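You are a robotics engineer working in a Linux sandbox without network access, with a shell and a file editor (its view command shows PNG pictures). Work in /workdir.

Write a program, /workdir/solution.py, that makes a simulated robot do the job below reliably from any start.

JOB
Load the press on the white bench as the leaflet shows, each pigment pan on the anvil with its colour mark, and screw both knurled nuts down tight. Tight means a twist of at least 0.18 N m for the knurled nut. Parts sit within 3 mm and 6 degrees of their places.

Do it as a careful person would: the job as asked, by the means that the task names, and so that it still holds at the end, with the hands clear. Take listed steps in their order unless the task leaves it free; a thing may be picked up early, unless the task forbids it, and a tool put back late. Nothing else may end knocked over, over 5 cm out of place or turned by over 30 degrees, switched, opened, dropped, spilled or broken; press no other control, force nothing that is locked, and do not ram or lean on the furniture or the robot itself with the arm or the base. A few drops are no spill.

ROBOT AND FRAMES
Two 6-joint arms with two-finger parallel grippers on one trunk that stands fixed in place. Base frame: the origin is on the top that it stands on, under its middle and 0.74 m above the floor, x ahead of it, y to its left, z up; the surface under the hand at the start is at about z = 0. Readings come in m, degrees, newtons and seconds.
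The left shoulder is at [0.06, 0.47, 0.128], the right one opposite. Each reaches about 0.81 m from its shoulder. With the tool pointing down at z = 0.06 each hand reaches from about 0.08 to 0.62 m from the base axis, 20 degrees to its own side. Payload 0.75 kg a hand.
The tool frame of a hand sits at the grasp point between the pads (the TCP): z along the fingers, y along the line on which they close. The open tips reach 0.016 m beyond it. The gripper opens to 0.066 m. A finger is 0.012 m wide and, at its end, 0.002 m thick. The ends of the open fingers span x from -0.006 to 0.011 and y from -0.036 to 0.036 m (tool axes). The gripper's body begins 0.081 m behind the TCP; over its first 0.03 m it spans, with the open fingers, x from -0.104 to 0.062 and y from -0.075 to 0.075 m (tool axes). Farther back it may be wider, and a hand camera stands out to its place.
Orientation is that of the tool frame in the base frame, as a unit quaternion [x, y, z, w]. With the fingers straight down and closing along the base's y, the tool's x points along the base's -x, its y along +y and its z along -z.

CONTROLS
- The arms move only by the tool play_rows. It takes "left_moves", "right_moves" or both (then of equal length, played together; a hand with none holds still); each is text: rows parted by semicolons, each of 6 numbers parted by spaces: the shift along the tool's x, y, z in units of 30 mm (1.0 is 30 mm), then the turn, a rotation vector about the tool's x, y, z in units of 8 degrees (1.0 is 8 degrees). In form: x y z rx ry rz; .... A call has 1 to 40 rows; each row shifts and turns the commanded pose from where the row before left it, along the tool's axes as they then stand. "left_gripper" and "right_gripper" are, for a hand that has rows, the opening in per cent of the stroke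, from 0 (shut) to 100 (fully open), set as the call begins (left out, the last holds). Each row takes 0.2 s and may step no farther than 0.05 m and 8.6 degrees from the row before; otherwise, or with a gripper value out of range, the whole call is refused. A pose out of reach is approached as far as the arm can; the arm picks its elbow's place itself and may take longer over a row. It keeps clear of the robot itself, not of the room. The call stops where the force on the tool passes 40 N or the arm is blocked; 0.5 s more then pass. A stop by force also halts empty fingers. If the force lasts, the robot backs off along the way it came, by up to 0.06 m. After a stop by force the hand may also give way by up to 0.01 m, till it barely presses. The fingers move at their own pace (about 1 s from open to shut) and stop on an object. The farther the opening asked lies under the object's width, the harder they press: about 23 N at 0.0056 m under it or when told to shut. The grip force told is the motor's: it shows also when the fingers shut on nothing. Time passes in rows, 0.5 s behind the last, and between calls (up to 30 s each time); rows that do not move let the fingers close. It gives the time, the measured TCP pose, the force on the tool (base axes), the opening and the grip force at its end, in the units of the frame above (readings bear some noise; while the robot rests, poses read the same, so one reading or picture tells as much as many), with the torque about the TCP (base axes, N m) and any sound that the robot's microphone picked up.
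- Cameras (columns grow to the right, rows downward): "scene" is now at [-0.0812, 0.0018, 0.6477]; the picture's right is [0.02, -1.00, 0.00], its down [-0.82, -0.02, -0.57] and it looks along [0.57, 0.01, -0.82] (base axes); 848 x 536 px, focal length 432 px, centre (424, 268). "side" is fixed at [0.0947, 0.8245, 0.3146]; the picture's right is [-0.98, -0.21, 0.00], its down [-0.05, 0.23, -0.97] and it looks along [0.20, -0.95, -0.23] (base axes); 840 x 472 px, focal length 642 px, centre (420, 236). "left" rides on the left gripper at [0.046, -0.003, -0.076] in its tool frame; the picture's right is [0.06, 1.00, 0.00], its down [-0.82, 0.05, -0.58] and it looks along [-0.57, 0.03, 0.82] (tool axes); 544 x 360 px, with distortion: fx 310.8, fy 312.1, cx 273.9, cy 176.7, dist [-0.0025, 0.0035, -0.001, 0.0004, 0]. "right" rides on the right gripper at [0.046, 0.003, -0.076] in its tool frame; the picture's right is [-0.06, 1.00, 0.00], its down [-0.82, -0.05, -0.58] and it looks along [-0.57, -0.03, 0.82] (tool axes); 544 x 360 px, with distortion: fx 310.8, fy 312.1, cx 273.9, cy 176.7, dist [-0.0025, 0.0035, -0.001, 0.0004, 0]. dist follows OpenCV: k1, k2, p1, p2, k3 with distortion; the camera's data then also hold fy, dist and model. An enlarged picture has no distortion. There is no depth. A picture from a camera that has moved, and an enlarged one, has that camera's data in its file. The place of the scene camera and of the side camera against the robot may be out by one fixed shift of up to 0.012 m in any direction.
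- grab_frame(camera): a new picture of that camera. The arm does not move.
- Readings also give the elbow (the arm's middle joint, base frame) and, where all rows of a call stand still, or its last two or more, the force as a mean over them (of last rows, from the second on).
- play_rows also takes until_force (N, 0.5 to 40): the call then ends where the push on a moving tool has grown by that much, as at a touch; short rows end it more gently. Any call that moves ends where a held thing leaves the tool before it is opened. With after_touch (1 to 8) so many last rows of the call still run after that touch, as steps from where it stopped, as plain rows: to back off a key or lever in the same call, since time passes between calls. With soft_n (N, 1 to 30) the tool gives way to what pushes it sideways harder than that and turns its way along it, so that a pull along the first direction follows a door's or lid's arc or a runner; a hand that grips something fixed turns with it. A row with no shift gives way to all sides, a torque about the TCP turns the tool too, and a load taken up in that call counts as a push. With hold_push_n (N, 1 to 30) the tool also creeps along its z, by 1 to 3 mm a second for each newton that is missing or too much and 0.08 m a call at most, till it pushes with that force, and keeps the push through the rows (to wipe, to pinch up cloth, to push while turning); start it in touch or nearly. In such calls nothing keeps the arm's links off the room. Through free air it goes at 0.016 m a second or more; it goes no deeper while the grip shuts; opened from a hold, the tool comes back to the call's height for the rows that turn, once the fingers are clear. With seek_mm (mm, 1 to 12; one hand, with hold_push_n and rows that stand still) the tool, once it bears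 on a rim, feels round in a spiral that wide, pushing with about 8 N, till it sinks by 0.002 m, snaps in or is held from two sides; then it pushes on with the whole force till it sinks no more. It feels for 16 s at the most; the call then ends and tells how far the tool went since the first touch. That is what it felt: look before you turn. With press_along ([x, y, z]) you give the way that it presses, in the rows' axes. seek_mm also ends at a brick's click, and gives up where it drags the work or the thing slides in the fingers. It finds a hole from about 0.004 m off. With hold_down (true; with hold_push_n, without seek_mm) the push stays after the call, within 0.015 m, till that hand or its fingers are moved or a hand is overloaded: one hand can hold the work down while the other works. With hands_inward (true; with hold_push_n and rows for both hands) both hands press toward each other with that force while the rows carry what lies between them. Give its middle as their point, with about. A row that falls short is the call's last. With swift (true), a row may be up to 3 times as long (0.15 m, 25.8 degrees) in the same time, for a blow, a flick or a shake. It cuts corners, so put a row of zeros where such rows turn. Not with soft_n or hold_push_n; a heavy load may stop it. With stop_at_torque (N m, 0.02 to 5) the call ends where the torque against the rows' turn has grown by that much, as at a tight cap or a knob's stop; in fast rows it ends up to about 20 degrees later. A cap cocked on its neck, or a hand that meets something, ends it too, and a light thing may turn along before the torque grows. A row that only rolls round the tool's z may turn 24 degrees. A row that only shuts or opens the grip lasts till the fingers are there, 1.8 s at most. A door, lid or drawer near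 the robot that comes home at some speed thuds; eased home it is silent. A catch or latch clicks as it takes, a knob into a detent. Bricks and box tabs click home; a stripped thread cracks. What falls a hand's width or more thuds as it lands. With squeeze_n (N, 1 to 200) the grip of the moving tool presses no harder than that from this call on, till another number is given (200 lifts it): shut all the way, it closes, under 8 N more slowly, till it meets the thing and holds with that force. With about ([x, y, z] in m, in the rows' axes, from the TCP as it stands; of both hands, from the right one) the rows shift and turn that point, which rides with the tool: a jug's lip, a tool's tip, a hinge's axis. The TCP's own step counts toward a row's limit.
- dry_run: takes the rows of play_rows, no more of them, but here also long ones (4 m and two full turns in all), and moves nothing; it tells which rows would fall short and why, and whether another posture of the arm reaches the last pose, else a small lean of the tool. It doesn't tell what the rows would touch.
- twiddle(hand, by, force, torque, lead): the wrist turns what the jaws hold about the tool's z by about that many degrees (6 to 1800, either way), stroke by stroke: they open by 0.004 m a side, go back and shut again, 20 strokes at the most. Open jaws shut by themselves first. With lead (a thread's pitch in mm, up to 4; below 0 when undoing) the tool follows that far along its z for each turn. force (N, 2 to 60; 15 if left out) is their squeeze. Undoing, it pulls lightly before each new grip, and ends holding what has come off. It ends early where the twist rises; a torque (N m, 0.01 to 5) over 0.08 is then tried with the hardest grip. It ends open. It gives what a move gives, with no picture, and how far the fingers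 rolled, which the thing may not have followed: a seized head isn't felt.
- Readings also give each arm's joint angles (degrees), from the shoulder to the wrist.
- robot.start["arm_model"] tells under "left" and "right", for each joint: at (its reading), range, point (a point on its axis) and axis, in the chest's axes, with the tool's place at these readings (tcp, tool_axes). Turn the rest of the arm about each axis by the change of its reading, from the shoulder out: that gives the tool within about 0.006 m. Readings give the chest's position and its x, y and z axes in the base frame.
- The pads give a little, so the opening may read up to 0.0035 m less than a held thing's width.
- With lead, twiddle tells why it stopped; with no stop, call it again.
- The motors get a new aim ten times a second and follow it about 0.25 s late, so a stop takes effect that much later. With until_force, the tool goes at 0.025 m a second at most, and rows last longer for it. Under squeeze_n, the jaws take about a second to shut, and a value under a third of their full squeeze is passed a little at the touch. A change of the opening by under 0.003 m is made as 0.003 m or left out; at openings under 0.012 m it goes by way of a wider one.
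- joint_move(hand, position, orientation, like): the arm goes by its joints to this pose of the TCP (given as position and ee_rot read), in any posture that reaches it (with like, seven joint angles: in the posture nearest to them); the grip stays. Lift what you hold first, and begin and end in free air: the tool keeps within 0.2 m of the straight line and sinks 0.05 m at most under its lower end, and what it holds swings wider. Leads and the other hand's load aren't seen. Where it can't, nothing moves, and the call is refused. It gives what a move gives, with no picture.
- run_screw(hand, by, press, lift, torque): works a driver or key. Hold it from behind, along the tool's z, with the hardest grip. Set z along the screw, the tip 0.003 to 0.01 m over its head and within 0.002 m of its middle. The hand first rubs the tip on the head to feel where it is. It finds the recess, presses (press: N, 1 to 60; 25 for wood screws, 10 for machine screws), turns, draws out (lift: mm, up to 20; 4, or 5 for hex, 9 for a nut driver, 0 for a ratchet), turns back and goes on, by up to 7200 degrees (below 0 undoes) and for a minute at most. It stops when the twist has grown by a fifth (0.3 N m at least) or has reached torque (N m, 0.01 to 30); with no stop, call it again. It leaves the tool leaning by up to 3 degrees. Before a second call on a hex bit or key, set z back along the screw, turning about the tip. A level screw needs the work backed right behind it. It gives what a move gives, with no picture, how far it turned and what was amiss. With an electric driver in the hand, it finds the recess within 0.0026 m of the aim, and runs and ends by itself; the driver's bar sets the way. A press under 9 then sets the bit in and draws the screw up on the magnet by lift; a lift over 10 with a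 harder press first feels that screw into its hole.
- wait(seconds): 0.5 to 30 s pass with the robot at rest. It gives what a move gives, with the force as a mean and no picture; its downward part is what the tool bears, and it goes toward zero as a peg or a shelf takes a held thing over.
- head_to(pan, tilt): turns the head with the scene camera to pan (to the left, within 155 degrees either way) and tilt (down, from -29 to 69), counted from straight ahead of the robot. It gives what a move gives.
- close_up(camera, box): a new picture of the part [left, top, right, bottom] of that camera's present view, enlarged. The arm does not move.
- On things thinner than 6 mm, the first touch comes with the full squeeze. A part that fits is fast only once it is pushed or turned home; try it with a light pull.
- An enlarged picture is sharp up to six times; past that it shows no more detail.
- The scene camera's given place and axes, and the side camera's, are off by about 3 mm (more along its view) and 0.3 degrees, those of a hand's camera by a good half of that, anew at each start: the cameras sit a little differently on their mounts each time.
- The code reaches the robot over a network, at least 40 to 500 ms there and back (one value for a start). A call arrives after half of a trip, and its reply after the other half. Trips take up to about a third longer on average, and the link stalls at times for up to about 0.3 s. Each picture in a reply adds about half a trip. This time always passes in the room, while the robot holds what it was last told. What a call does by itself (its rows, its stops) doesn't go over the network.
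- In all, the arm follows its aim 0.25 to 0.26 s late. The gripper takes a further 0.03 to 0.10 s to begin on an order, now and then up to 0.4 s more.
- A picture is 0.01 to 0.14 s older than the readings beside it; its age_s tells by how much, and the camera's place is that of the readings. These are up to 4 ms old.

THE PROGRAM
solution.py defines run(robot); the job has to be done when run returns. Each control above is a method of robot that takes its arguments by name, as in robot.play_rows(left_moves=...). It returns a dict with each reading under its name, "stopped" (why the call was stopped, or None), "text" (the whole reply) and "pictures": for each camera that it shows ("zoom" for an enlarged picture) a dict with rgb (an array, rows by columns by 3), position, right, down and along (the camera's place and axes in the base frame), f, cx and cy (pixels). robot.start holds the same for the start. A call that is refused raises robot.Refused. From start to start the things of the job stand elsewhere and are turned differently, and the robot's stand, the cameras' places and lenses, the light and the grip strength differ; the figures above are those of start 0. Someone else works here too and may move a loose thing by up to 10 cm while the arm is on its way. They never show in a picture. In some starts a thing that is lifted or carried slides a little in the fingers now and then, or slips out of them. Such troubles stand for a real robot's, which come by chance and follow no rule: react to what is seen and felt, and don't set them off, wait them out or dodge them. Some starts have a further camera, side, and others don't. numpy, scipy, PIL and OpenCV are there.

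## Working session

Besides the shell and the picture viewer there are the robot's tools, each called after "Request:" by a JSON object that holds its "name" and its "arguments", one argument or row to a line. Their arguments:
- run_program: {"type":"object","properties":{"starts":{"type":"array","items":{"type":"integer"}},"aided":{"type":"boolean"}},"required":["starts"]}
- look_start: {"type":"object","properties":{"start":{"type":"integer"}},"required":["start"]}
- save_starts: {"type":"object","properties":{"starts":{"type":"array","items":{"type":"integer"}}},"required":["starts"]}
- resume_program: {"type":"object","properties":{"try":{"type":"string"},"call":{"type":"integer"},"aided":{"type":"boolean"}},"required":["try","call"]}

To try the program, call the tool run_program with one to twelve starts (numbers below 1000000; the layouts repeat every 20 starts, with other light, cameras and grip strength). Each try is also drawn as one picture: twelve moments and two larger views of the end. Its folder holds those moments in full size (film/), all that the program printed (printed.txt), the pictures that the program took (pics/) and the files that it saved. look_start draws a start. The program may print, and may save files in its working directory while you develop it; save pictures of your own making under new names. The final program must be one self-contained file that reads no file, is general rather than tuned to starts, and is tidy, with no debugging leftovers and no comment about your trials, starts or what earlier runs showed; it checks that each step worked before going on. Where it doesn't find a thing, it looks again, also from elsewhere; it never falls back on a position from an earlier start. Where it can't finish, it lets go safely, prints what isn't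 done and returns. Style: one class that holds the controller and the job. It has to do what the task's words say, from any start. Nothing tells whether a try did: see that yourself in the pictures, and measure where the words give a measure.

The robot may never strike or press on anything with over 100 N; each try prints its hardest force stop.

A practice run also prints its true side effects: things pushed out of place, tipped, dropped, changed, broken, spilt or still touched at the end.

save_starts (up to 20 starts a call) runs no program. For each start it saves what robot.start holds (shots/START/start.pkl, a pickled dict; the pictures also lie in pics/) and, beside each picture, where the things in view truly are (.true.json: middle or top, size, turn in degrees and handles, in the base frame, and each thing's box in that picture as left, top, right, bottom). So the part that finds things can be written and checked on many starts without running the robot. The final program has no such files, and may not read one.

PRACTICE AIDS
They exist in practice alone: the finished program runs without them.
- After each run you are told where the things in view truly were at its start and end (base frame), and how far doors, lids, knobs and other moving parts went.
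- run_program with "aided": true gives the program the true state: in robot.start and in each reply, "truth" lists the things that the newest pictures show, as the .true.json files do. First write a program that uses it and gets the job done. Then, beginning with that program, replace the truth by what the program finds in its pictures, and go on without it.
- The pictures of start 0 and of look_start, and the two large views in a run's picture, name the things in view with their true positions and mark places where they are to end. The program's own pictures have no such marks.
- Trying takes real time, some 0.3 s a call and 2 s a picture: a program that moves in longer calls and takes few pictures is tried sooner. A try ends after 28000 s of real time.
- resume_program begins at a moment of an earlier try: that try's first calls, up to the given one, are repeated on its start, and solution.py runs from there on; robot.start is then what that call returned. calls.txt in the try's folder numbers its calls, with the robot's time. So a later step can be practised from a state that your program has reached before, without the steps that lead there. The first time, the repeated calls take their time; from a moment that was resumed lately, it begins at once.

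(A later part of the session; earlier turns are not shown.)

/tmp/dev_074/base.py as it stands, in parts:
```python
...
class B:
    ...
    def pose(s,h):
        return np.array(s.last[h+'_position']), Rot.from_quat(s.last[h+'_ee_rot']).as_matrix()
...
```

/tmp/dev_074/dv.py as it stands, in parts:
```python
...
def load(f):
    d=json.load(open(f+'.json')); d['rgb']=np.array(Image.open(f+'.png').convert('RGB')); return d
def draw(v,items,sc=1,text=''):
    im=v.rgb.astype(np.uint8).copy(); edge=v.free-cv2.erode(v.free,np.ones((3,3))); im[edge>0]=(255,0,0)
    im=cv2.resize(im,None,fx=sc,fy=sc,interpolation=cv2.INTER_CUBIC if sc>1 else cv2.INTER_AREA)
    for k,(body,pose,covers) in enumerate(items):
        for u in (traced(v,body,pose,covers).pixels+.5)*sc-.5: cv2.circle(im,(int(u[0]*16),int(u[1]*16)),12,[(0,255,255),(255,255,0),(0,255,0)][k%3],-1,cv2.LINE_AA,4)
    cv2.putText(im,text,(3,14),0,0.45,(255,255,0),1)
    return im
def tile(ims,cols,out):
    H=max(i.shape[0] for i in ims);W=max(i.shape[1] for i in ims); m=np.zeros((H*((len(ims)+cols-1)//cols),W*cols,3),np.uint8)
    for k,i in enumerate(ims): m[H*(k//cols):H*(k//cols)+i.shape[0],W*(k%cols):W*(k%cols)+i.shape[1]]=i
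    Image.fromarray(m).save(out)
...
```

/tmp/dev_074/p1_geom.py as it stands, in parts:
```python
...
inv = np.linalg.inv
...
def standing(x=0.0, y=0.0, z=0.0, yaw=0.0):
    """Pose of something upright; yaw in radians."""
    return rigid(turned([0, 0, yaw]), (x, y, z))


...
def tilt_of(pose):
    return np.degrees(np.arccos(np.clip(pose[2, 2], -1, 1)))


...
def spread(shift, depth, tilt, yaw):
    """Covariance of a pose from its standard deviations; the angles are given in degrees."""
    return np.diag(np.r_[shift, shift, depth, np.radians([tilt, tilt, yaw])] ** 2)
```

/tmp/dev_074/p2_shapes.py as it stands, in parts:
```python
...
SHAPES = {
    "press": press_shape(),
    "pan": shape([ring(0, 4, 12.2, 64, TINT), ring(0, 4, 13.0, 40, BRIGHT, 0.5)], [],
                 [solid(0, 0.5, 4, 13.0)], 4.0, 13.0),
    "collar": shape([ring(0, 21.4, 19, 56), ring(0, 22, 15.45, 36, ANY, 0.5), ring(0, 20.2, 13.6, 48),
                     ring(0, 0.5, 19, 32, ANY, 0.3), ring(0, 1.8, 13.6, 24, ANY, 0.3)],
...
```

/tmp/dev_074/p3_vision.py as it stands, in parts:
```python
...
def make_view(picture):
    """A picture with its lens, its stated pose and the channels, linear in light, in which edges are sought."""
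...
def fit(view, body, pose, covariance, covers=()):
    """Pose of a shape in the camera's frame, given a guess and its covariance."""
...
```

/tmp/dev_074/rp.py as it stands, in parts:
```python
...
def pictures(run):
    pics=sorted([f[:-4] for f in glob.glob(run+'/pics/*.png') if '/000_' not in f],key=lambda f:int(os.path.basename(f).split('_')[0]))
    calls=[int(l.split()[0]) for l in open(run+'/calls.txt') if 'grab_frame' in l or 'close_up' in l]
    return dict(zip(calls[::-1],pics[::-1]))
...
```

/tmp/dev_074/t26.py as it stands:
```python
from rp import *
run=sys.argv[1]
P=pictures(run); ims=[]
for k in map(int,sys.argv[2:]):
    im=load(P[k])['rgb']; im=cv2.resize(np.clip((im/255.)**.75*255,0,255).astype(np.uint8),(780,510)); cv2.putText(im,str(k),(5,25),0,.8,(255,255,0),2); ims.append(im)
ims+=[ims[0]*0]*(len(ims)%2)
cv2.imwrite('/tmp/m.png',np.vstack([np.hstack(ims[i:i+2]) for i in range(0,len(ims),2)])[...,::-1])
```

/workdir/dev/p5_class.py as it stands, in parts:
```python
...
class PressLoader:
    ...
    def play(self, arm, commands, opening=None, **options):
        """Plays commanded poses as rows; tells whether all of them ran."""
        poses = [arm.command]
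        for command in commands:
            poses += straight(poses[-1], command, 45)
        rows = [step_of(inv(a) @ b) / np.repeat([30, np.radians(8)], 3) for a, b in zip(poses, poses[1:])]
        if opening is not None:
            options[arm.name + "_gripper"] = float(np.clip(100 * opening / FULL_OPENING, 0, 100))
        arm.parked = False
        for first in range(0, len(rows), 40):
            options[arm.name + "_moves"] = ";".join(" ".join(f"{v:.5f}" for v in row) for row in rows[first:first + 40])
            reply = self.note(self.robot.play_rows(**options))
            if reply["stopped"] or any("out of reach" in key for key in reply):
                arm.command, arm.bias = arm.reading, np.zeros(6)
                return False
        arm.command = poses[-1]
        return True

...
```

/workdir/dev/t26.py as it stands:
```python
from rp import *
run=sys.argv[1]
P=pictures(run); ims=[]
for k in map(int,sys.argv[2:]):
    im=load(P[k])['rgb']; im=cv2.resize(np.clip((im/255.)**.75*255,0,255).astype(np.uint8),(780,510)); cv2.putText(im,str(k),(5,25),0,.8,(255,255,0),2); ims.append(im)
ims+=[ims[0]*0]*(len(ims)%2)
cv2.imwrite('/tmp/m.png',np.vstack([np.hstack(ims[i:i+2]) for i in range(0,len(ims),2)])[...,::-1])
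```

View /tmp/m1.png

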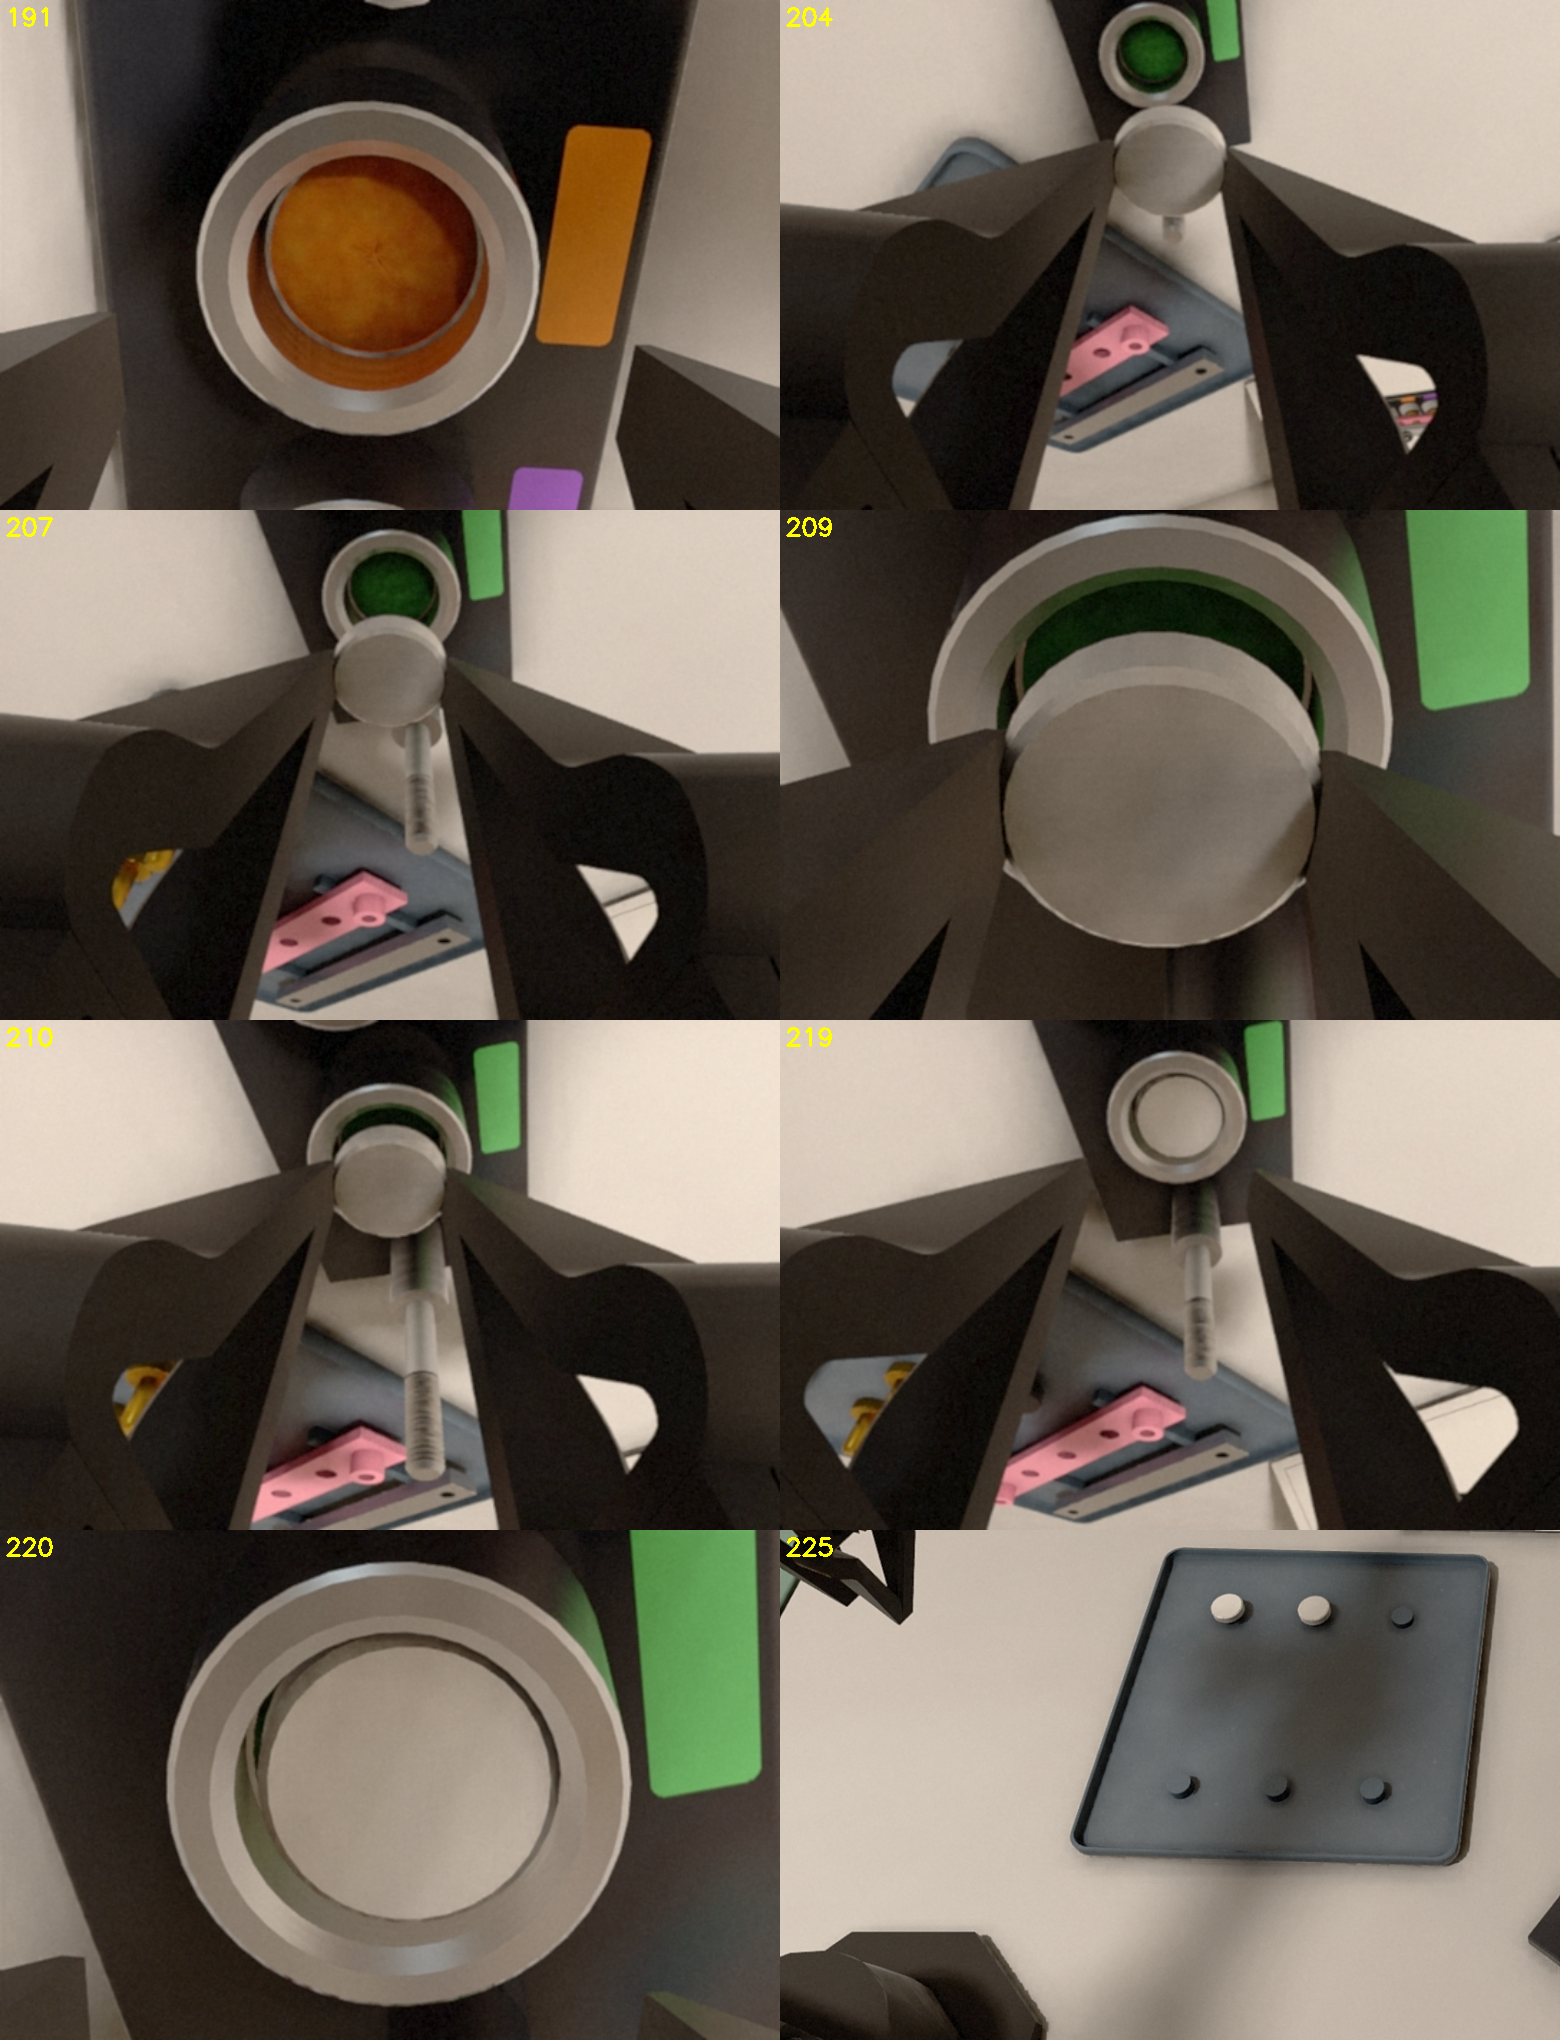

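View /tmp/m.png

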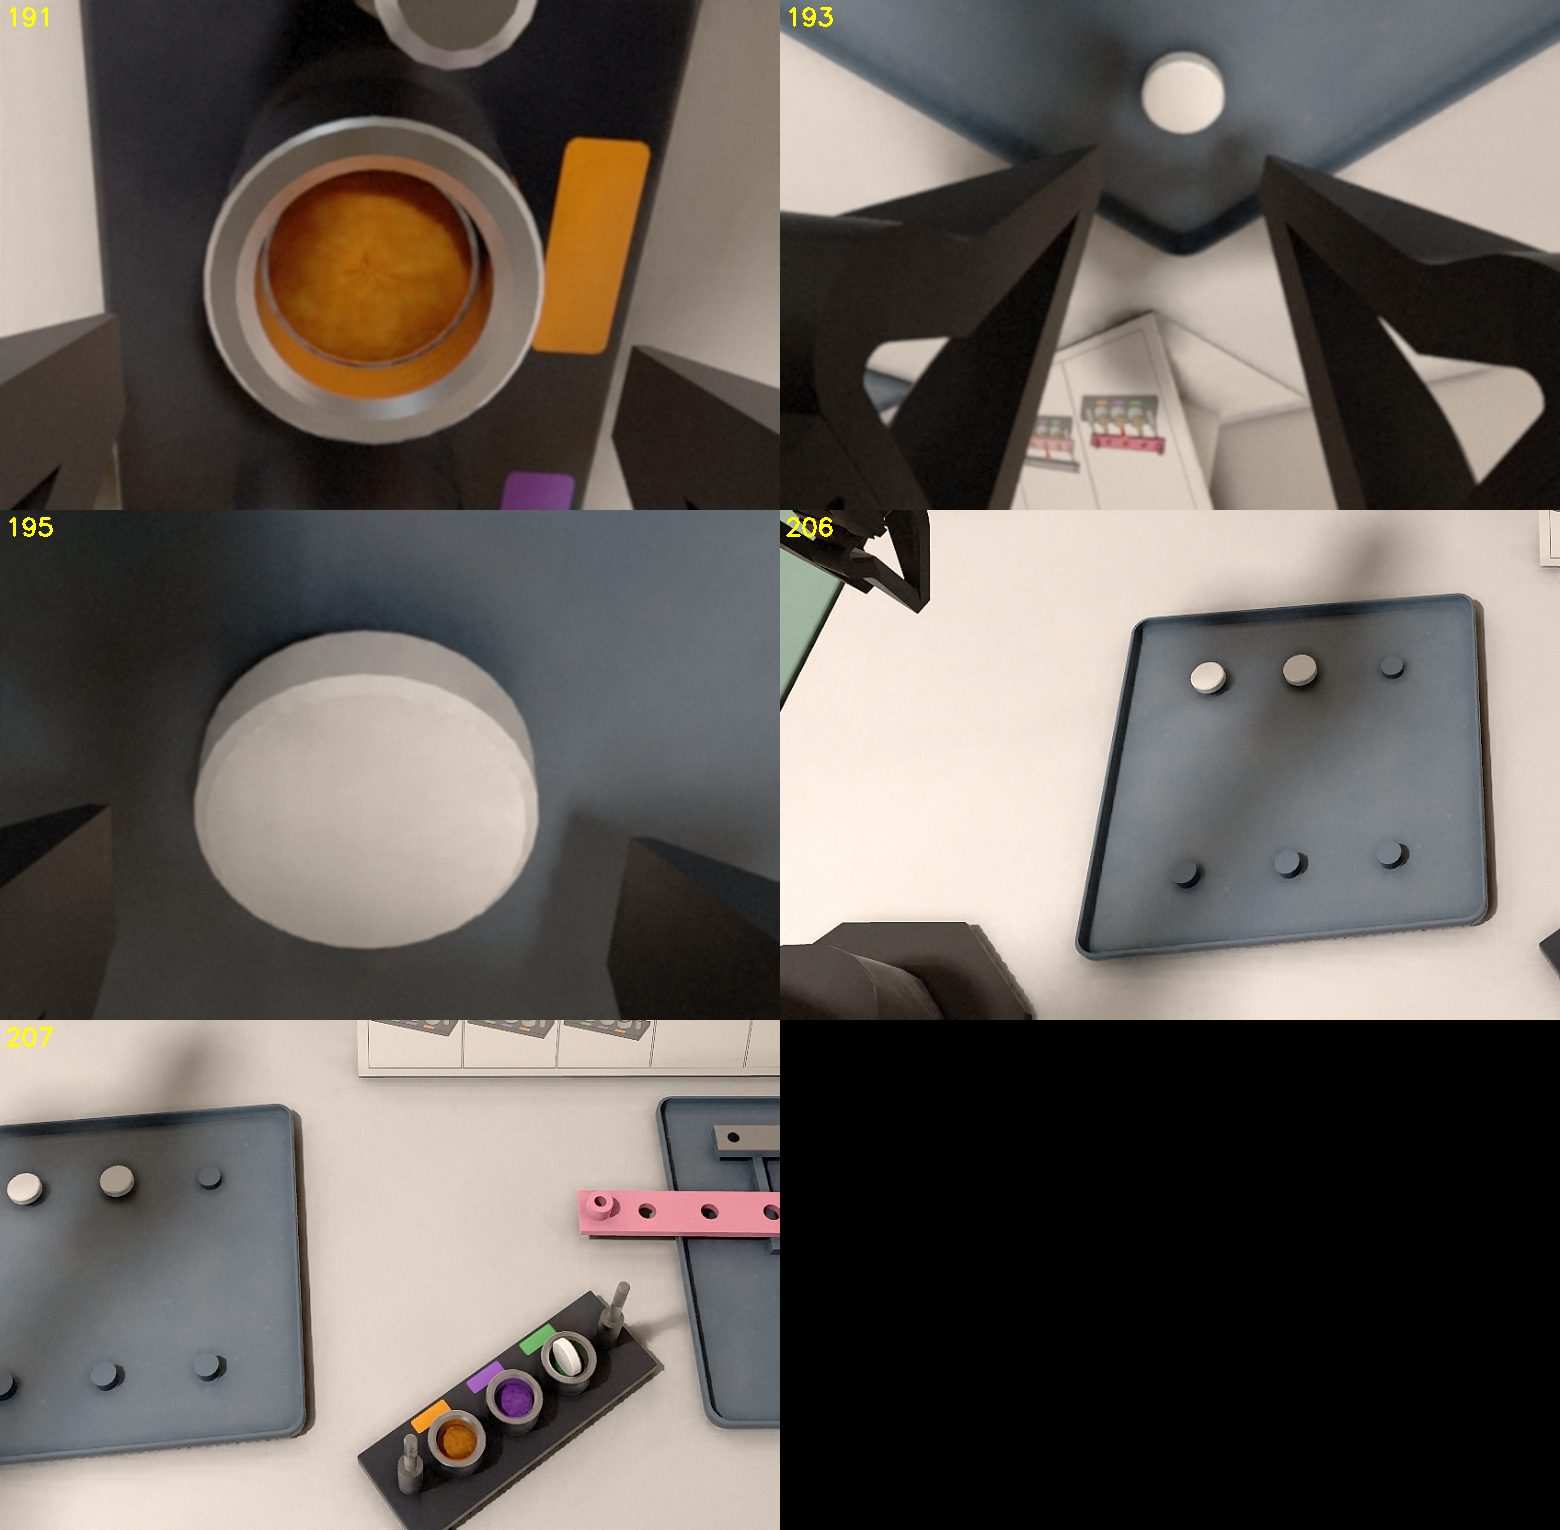

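```bash
cd /workdir/dev; sed -n 223,300p ../runs/074_start104/calls.txt | tr '\n' ';' | sed 's/ s / /g; s/play_rows/P/g'; python3 t26.py ../runs/074_start111 211 236 237 242 264 269 278 293 2>&1 | tail -3; cp /tmp/m.png /tmp/m1.png; python3 - <<'EOF'
from rp import *
P=pictures('../runs/074_start104')
ks=[k for k in sorted(P) if 230<k<310]
print([(k,P[k].split('_')[-1][:-4]) for k in ks])
EOF
cat rp.py; grep -n "def fit" -A60 p3_vision.py | head -120
```

```text
223 464.2 head_to;224 464.4 grab_frame;225 464.7 close_up;226 464.9 close_up;227 465.2 close_up;228 476.4 close_up;229 476.7 close_up;230 481.2 head_to;231 481.4 grab_frame;232 481.7 close_up;233 482.2 close_up;234 482.4 close_up;235 499.1 P;236 499.2 grab_frame;237 501.5 close_up;238 510.2 P;239 516.7 P;240 516.8 grab_frame;241 520.7 P;242 523.4 P;243 524.7 P;244 525.9 P;245 527.2 P;246 528.5 P;247 529.7 P;248 531.0 P;249 532.3 P;250 533.5 P;251 534.8 P;252 536.1 P;253 538.9 P;254 540.8 P;255 547.1 P;256 548.3 head_to;257 548.5 grab_frame;258 548.8 close_up;259 549.1 close_up;260 549.3 close_up;261 560.2 close_up;262 560.5 close_up;263 566.6 head_to;264 566.8 grab_frame;265 567.1 close_up;266 567.4 close_up;267 567.6 close_up;268 579.9 close_up;269 580.1 close_up;270 590.7 P;271 590.9 grab_frame;272 602.9 P;273 605.8 P;274 606.0 grab_frame;275 615.0 P;276 615.1 grab_frame;277 623.5 P;278 623.6 grab_frame;279 633.2 P;280 633.3 grab_frame;281 642.0 P;282 644.8 P;283 645.0 grab_frame;284 650.2 P;285 650.3 grab_frame;286 656.6 P;287 656.7 grab_frame;288 662.6 P;289 662.7 grab_frame;290 671.3 P;291 672.5 head_to;292 672.7 grab_frame;293 673.0 close_up;294 673.3 close_up;295 673.6 close_up;296 690.9 P;297 691.1 grab_frame;298 692.7 close_up;299 695.0 P;300 700.5 P;[(231, 's'), (232, ''), (233, ''), (234, ''), (236, 'r'),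 (237, ''), (240, ''), (257, 's'), (258, ''), (259, ''), (260, ''), (261, ''), (262, ''), (264, 's'), (265, ''), (266, ''), (267, ''), (268, ''), (269, ''), (271, 'r'), (274, ''), (276, ''), (278, ''), (280, ''), (283, 'r'), (285, 'r'), (287, 'r'), (289, 'r'), (292, 's'), (293, ''), (294, ''), (295, ''), (297, 'r'), (298, ''), (302, 's'), (303, ''), (304, ''), (305, ''), (306, ''), (307, ''), (309, 's')]
# replay observations: rp.py RUN kind [from to [draw]]
from dv import *
def pictures(run):
    pics=sorted([f[:-4] for f in glob.glob(run+'/pics/*.png') if '/000_' not in f],key=lambda f:int(os.path.basename(f).split('_')[0]))
    calls=[int(l.split()[0]) for l in open(run+'/calls.txt') if 'grab_frame' in l or 'close_up' in l]
    return dict(zip(calls[::-1],pics[::-1]))
@cache
def loaded(n):
    b=SHAPES['press']
    for k,x in STEPS[:n]:
        if k not in ('tile','nut','tighten'): b=joined(b,SHAPES[k],x,PARTS[k].seat)
    return b
def view_of(P,o):
    v=make_view(load(P[o['n']]))
    if o['tool'] is not None and o['kind']!='fingers': mask_fingers(v,o['tool'],o['opening'])
    return v
if __name__=='__main__':
    run,kind=sys.argv[1:3]; a,b=(int(sys.argv[3]),int(sys.argv[4])) if len(sys.argv)>3 else (0,9999)
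    P=pictures(run); ims=[]
    for o in pickle.load(open(run+'/obs.pkl','rb')):
        if o['kind']==kind and a<=o['n']<=b and o['tool'] is not None and o['score']>0.2:
            v=view_of(P,o); cov=[(SHAPES[k],p) for k,p in o['covers']]
            body=loaded(o['loaded']) if kind=='press' else SHAPES[kind]; f=fit(v,body,o['guess'],o['cov'],cov)
            print(o['n'],'z' if v.focal[0]>450 else 'w','held' if o['held'] else '','%.2f->%.2f/%d/%.0f'%(o['score'],f.score,f.seen,f.surprise),dg(step_of(inv(o['guess'])@f.pose)).round(1),'old',dg(step_of(inv(o['guess'])@o['pose'])).round(1))
            ims.append(draw(v,[(body,f.pose,cov)],1.1,str(o['n'])))
    if len(sys.argv)>5: tile(ims[-6:],3,'/tmp/m.png')
225:def fit(view, body, pose, covariance, covers=()):
226-    """Pose of a shape in the camera's frame, given a guess and its covariance."""
227-    sigma = np.sqrt(np.diag(covariance))
228-    starts = []
229-    if not body.solids:
230-        starts = [pose @ standing(*np.multiply(way, sigma[:3])) for way in product((-1, 1), repeat=3)]
231-    elif sigma[:2].max() > 0.8:
232-        turns = (0,) if body.round or sigma[5] < 0.01 else np.linspace(-2, 2, 7) * sigma[5]
233-        radius = 3.5 * sigma[:2].max() + 2
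234-        for rise in (0,) if sigma[2] < 2.0 else (-1.5, 0, 1.5):
235-            starts += search(view, body, pose @ standing(z=rise * sigma[2]), radius, turns, 2, covers)
236-        starts = [start for _, start in sorted(starts, key=lambda item: -item[0])[:4]]
237-        if body.round and pose[2, 3] > 50 and pose[:3, 2] @ pose[:3, 3] > -0.6 * norm(pose[:3, 3]):
238-            starts += [start for _, start in rummage(view, body, [pose], 3.5 * sigma[:3].max() + 2, 2)]
239-    blur = 1.0 if body.round else 1.5
240-    fits = [refine(view, body, start, pose, covariance, covers, blur) for start in [pose] + starts]
241-    best = max(fits, key=lambda f: f.score * f.seen ** 0.5 * np.exp(-f.surprise / 120))
242-    again = refine(view, body, best.pose, pose, covariance, covers, 0.5)
243-    return again if again.score > 0.97 * best.score else best
244-
245-
246-def is_on_bench(point):
247-    return -120 < point[0] < 560 and abs(point[1]) < 590 - 0.3 * max(point[0] - 380, 0) and -20 < point[2] < 120
248-
249-
250-def changes(view, earlier, count):
251-    """The points on the bench where a picture differs most from an earlier one that was taken alike."""
252-    rgb, before = view.rgb / view.rgb.mean(), earlier.rgb / earlier.rgb.mean()
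253-    beyond = np.maximum(rgb - cv2.dilate(before, None), cv2.erode(before, None) - rgb).max(2)
254-    pixels = peaks_of(cv2.GaussianBlur(np.clip(beyond - 0.04, 0, 0.25), (0, 0), 4) - 0.02, 4 * count)[:, ::-1]
255-    rays = np.c_[(pixels - view.centre) / view.focal, np.ones(len(pixels))] @ view.pose[:3, :3].T
256-    points = view.pose[:3, 3] + rays * (20 - view.pose[2, 3]) / rays[:, 2:]
257-    return list(filter(is_on_bench, points))[:count]
258-
259-
260-def ridges(view, points):
261-    """Which of these points, given in the camera's frame, lie on a strong edge in the picture."""
262-    pixels = project(view, points)[None]
263-    slopes = [lookup(view.channels, pixels + way) - lookup(view.channels, pixels - way) for way in np.eye(2) / 2]
264-    strength = norm((slopes * lookup(view.gain, pixels))[:, 0, :, :3], axis=(0, 2))
265-    return (strength > 4) & in_sight(view, pixels[0])
266-
267-
268-def is_edge_on(body, pose):
269-    """Whether a disc at this pose in the camera's frame shows too little of its face to be known."""
270-    return is_disc(body) and pose[:3, 2] @ pose[:3, 3] > -0.22 * norm(pose[:3, 3])
271-
272-
273-def attitudes(body, heading):
274-    """The ways in which a part may lie about its middle after a fall."""
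275-    if body.round:
276-        slants = [(0, 0), *product(range(0, 360, 60), (25,))]
277-        slants += product(range(0, 360, 15), (60, 85) if is_disc(body) else (90, 106))
278-    else:
279-        slants = product(np.degrees(heading) + np.arange(-40, 41, 2.5), (0, 12, -12, 24, -24))
280-    return [slanting((0, 0, 0), *np.radians(slant)) @ standing(z=-body.height / 2) for slant in slants]
281-
282-
283-def doubt(view, body, pose):
284-    """Covariance of what blur, glare and the coarse shape add to a fitted pose."""
285-    distance = norm(pose[:3, 3]) + 1
```

View /tmp/m1.png

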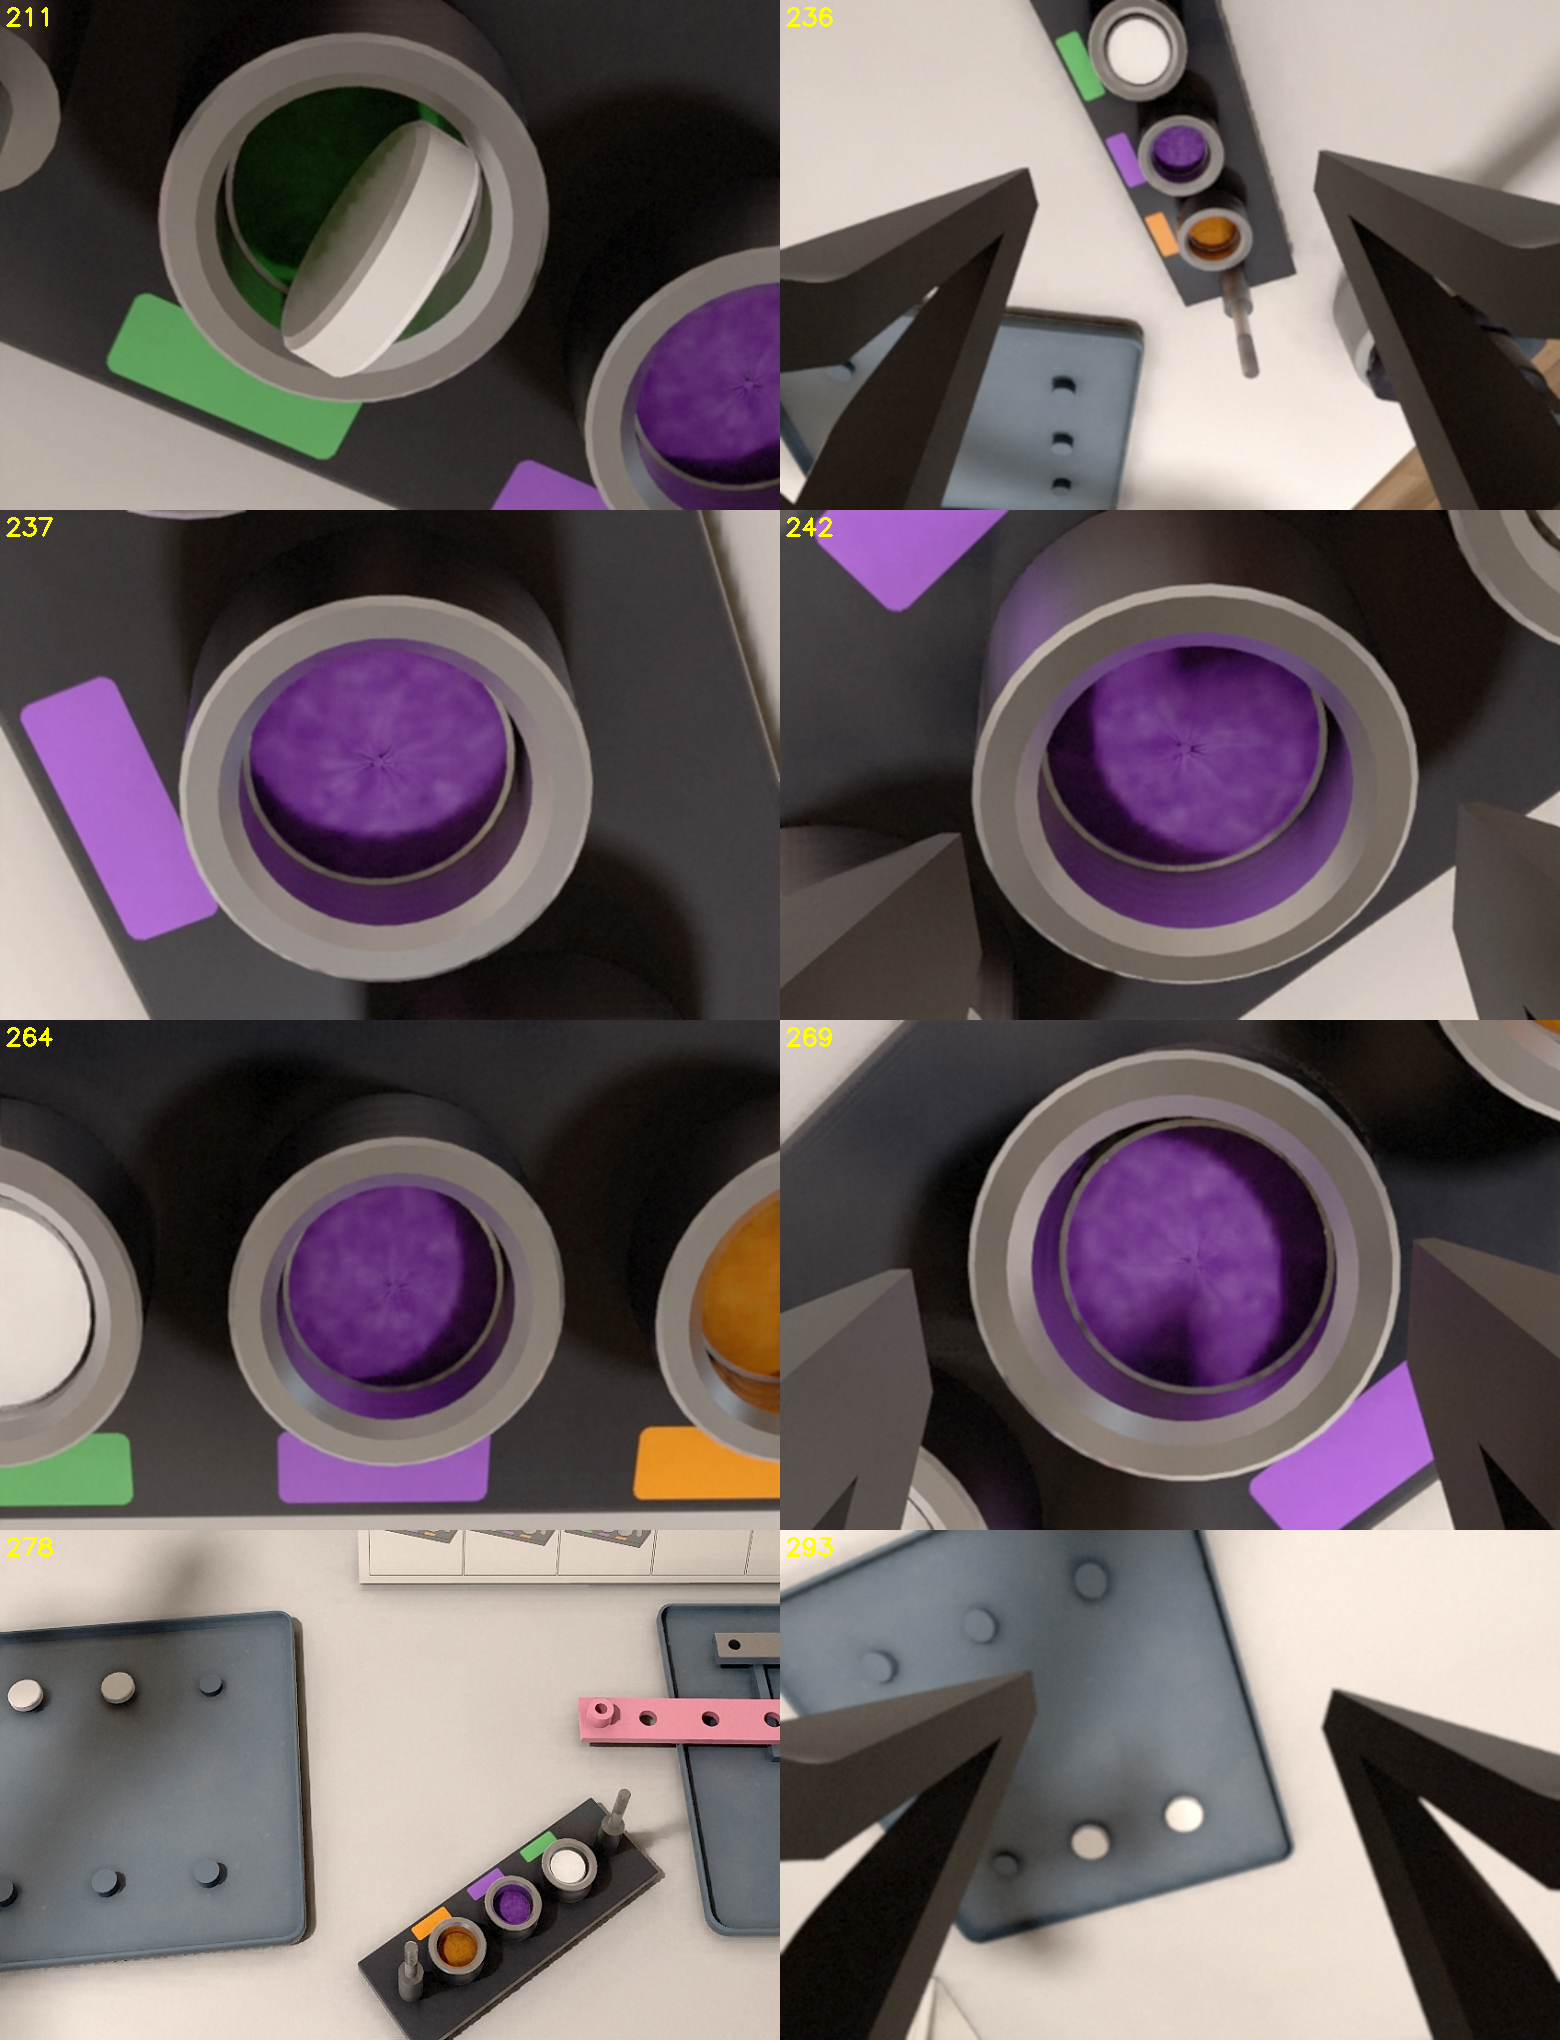

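```bash
cd /workdir/dev; cat dv.py | head -30; grep -n "def is_coloured" -A14 p3_vision.py; grep -n "def colour_at" -A16 p3_vision.py; grep -n "def vantage" -A8 p4_hand.py; grep -n "def holding" -A8 p4_hand.py; cat > t30.py <<'EOF'
from rp import *
for run,k,cx,cy in (('104',220,398,1783-1530),('104',237,None,None)):
    P=pictures('../runs/074_start'+run); pic=load(P[k]); v=make_view(pic)
    eye=v.pose
    # the collar: search on the plane of its foot
    ray=eye[:3,:3]@np.r_[(v.size/2-v.centre)/v.focal,1]; mid=eye[:3,3]+ray*(34-eye[2,3])/ray[2]
    g=inv(eye)@standing(mid[0],mid[1],14)
    c=fit(v,SHAPES['collar'],g,spread(6,6,3,1)); c=fit(v,SHAPES['collar'],c.pose,spread(1,3,3,1))
    print(k,'collar',c.score,c.seen,tilt_of(eye@c.pose))
    cov=[(SHAPES['collar'],c.pose)]
    ims=[]
    for sh,t in ((1.5,3),(4,6),(4,15)):
        f=fit(v,SHAPES['tile'],c.pose@standing(z=12),spread(sh,sh,t,1),cov)
        rel=inv(c.pose)@f.pose; print('  tile %.2f/%d/%.0f'%(f.score,f.seen,f.surprise),(rel[:3,3]-(0,0,12)).round(1),'tilt %.1f'%tilt_of(rel))
        ims.append(draw(v,[(SHAPES['collar'],c.pose,[]),(SHAPES['tile'],f.pose,cov)],1.1,str(k)))
    tile(ims,3,'/tmp/m%d.png'%k)
EOF
python3 t30.py; python3 t26.py ../runs/074_start104 237 240 258 259 >/dev/null
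```

```text
import os,json,pickle,glob,sys,time
D=os.path.dirname(os.path.abspath(__file__))
exec(''.join(open(f).read() for f in sorted(glob.glob(D+'/p[0-9]_*.py'))))
from PIL import Image
np.set_printoptions(precision=2, suppress=True, linewidth=200)
def load(f):
    d=json.load(open(f+'.json')); d['rgb']=np.array(Image.open(f+'.png').convert('RGB')); return d
def draw(v,items,sc=1,text=''):
    im=v.rgb.astype(np.uint8).copy(); edge=v.free-cv2.erode(v.free,np.ones((3,3))); im[edge>0]=(255,0,0)
    im=cv2.resize(im,None,fx=sc,fy=sc,interpolation=cv2.INTER_CUBIC if sc>1 else cv2.INTER_AREA)
    for k,(body,pose,covers) in enumerate(items):
        for u in (traced(v,body,pose,covers).pixels+.5)*sc-.5: cv2.circle(im,(int(u[0]*16),int(u[1]*16)),12,[(0,255,255),(255,255,0),(0,255,0)][k%3],-1,cv2.LINE_AA,4)
    cv2.putText(im,text,(3,14),0,0.45,(255,255,0),1)
    return im
def tile(ims,cols,out):
    H=max(i.shape[0] for i in ims);W=max(i.shape[1] for i in ims); m=np.zeros((H*((len(ims)+cols-1)//cols),W*cols,3),np.uint8)
    for k,i in enumerate(ims): m[H*(k//cols):H*(k//cols)+i.shape[0],W*(k%cols):W*(k%cols)+i.shape[1]]=i
    Image.fromarray(m).save(out)
def dg(s): return np.r_[s[:3],np.degrees(s[3:])]
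301:def is_coloured(view, pose, points):
302-    """Whether a fair share of some points of a shape show a strong colour."""
303-    rgb = lookup(view.rgb, project(view, apply(pose, points))[None])[0]
304-    return np.mean(np.ptp(rgb, axis=1) > 0.36 * (rgb.max(1) + 25)) > 0.25
305-
306-
307-def hue_of(colour):
308-    r, g, b = colour
309-    return np.arctan2(np.sqrt(3) * (g - b), 2 * r - g - b)
310-
311-
312-def shades(colour, mottle):
313-    """The descriptions that suit a colour; its mottle may be unknown."""
314-    strong = colour.max() > 1.45 * colour.min() + 0.04
315-    plain, mottled = (True, True) if mottle is None else (mottle < 0.33, mottle >= 0.33)
293:def colour_at(view, pose, points):
294-    """Median colour of some points of a shape as a share of the bench's white, and how much their brightness varies."""
295-    white = np.percentile(view.rgb[::3, ::3], 85, axis=(0, 1))
296-    rgb = lookup(view.rgb, project(view, apply(pose, points))[None])[0]
297-    low, middle, high = np.percentile(rgb.sum(1), (10, 50, 90))
298-    return np.median(rgb, 0) / white, (high - low) / (middle + 30)
299-
300-
301-def is_coloured(view, pose, points):
302-    """Whether a fair share of some points of a shape show a strong colour."""
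303-    rgb = lookup(view.rgb, project(view, apply(pose, points))[None])[0]
304-    return np.mean(np.ptp(rgb, axis=1) > 0.36 * (rgb.max(1) + 25)) > 0.25
305-
306-
307-def hue_of(colour):
308-    r, g, b = colour
309-    return np.arctan2(np.sqrt(3) * (g - b), 2 * r - g - b)
99:def vantage(tool):
100-    """The pose drawn back, where the tool leans, so far that it points at what lay under it."""
101-    return shifted(tool, tool[:3, 2] * (1, 1, 0) * (tool[2, 3] - 55) / tool[2, 2])
102-
103-
104-def holding(height, lean):
105-    """Pose of the tool in the frame of a part whose axis meets the finger ends at that height."""
106-    turn = turned([0, -np.radians(lean), 0]) @ np.diag([-1.0, 1, -1])
107-    return rigid(turn, (0, 0, height)) @ rigid(None, (-TIP_MIDDLE - np.clip(lean / 12, -2, 2), 0, -TIP_Z))
104:def holding(height, lean):
105-    """Pose of the tool in the frame of a part whose axis meets the finger ends at that height."""
106-    turn = turned([0, -np.radians(lean), 0]) @ np.diag([-1.0, 1, -1])
107-    return rigid(turn, (0, 0, height)) @ rigid(None, (-TIP_MIDDLE - np.clip(lean / 12, -2, 2), 0, -TIP_Z))
108-
109-
110:def holding_aslant(body, lean):
111-    """Pose of the tool in the frame of a part that lies on its side."""
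112-    return holding(0.58 * body.height, lean) @ standing(z=4)
113-
114-
115-def tipped(grip):
116-    """How a part that is held at a steep lean is tipped as it is set down; let go, it rights itself."""
117-    axis = np.cross(grip[:3, 2], (0, 0, -1))
118-    excess = min(np.arctan2(norm(axis), -grip[2, 2]) - np.radians(36), np.radians(28))
220 collar 0.741573251467847 132.0 3.406365561223622
  tile 0.73/53/3 [-0.2  1.4  1.9] tilt 0.2
  tile 0.58/55/5 [-1.7  3.4  5.8] tilt 7.6
  tile 0.58/55/3 [-1.7  3.4  5.7] tilt 7.7
237 collar 0.7889879330538899 127.1 1.5428970564070037
  tile 0.83/65/3 [0.2 0.  2.5] tilt 0.3
  tile 0.84/64/1 [ 0.1 -0.2  3.2] tilt 0.3
  tile 0.84/64/1 [ 0.1 -0.2  3.2] tilt 0.3
```

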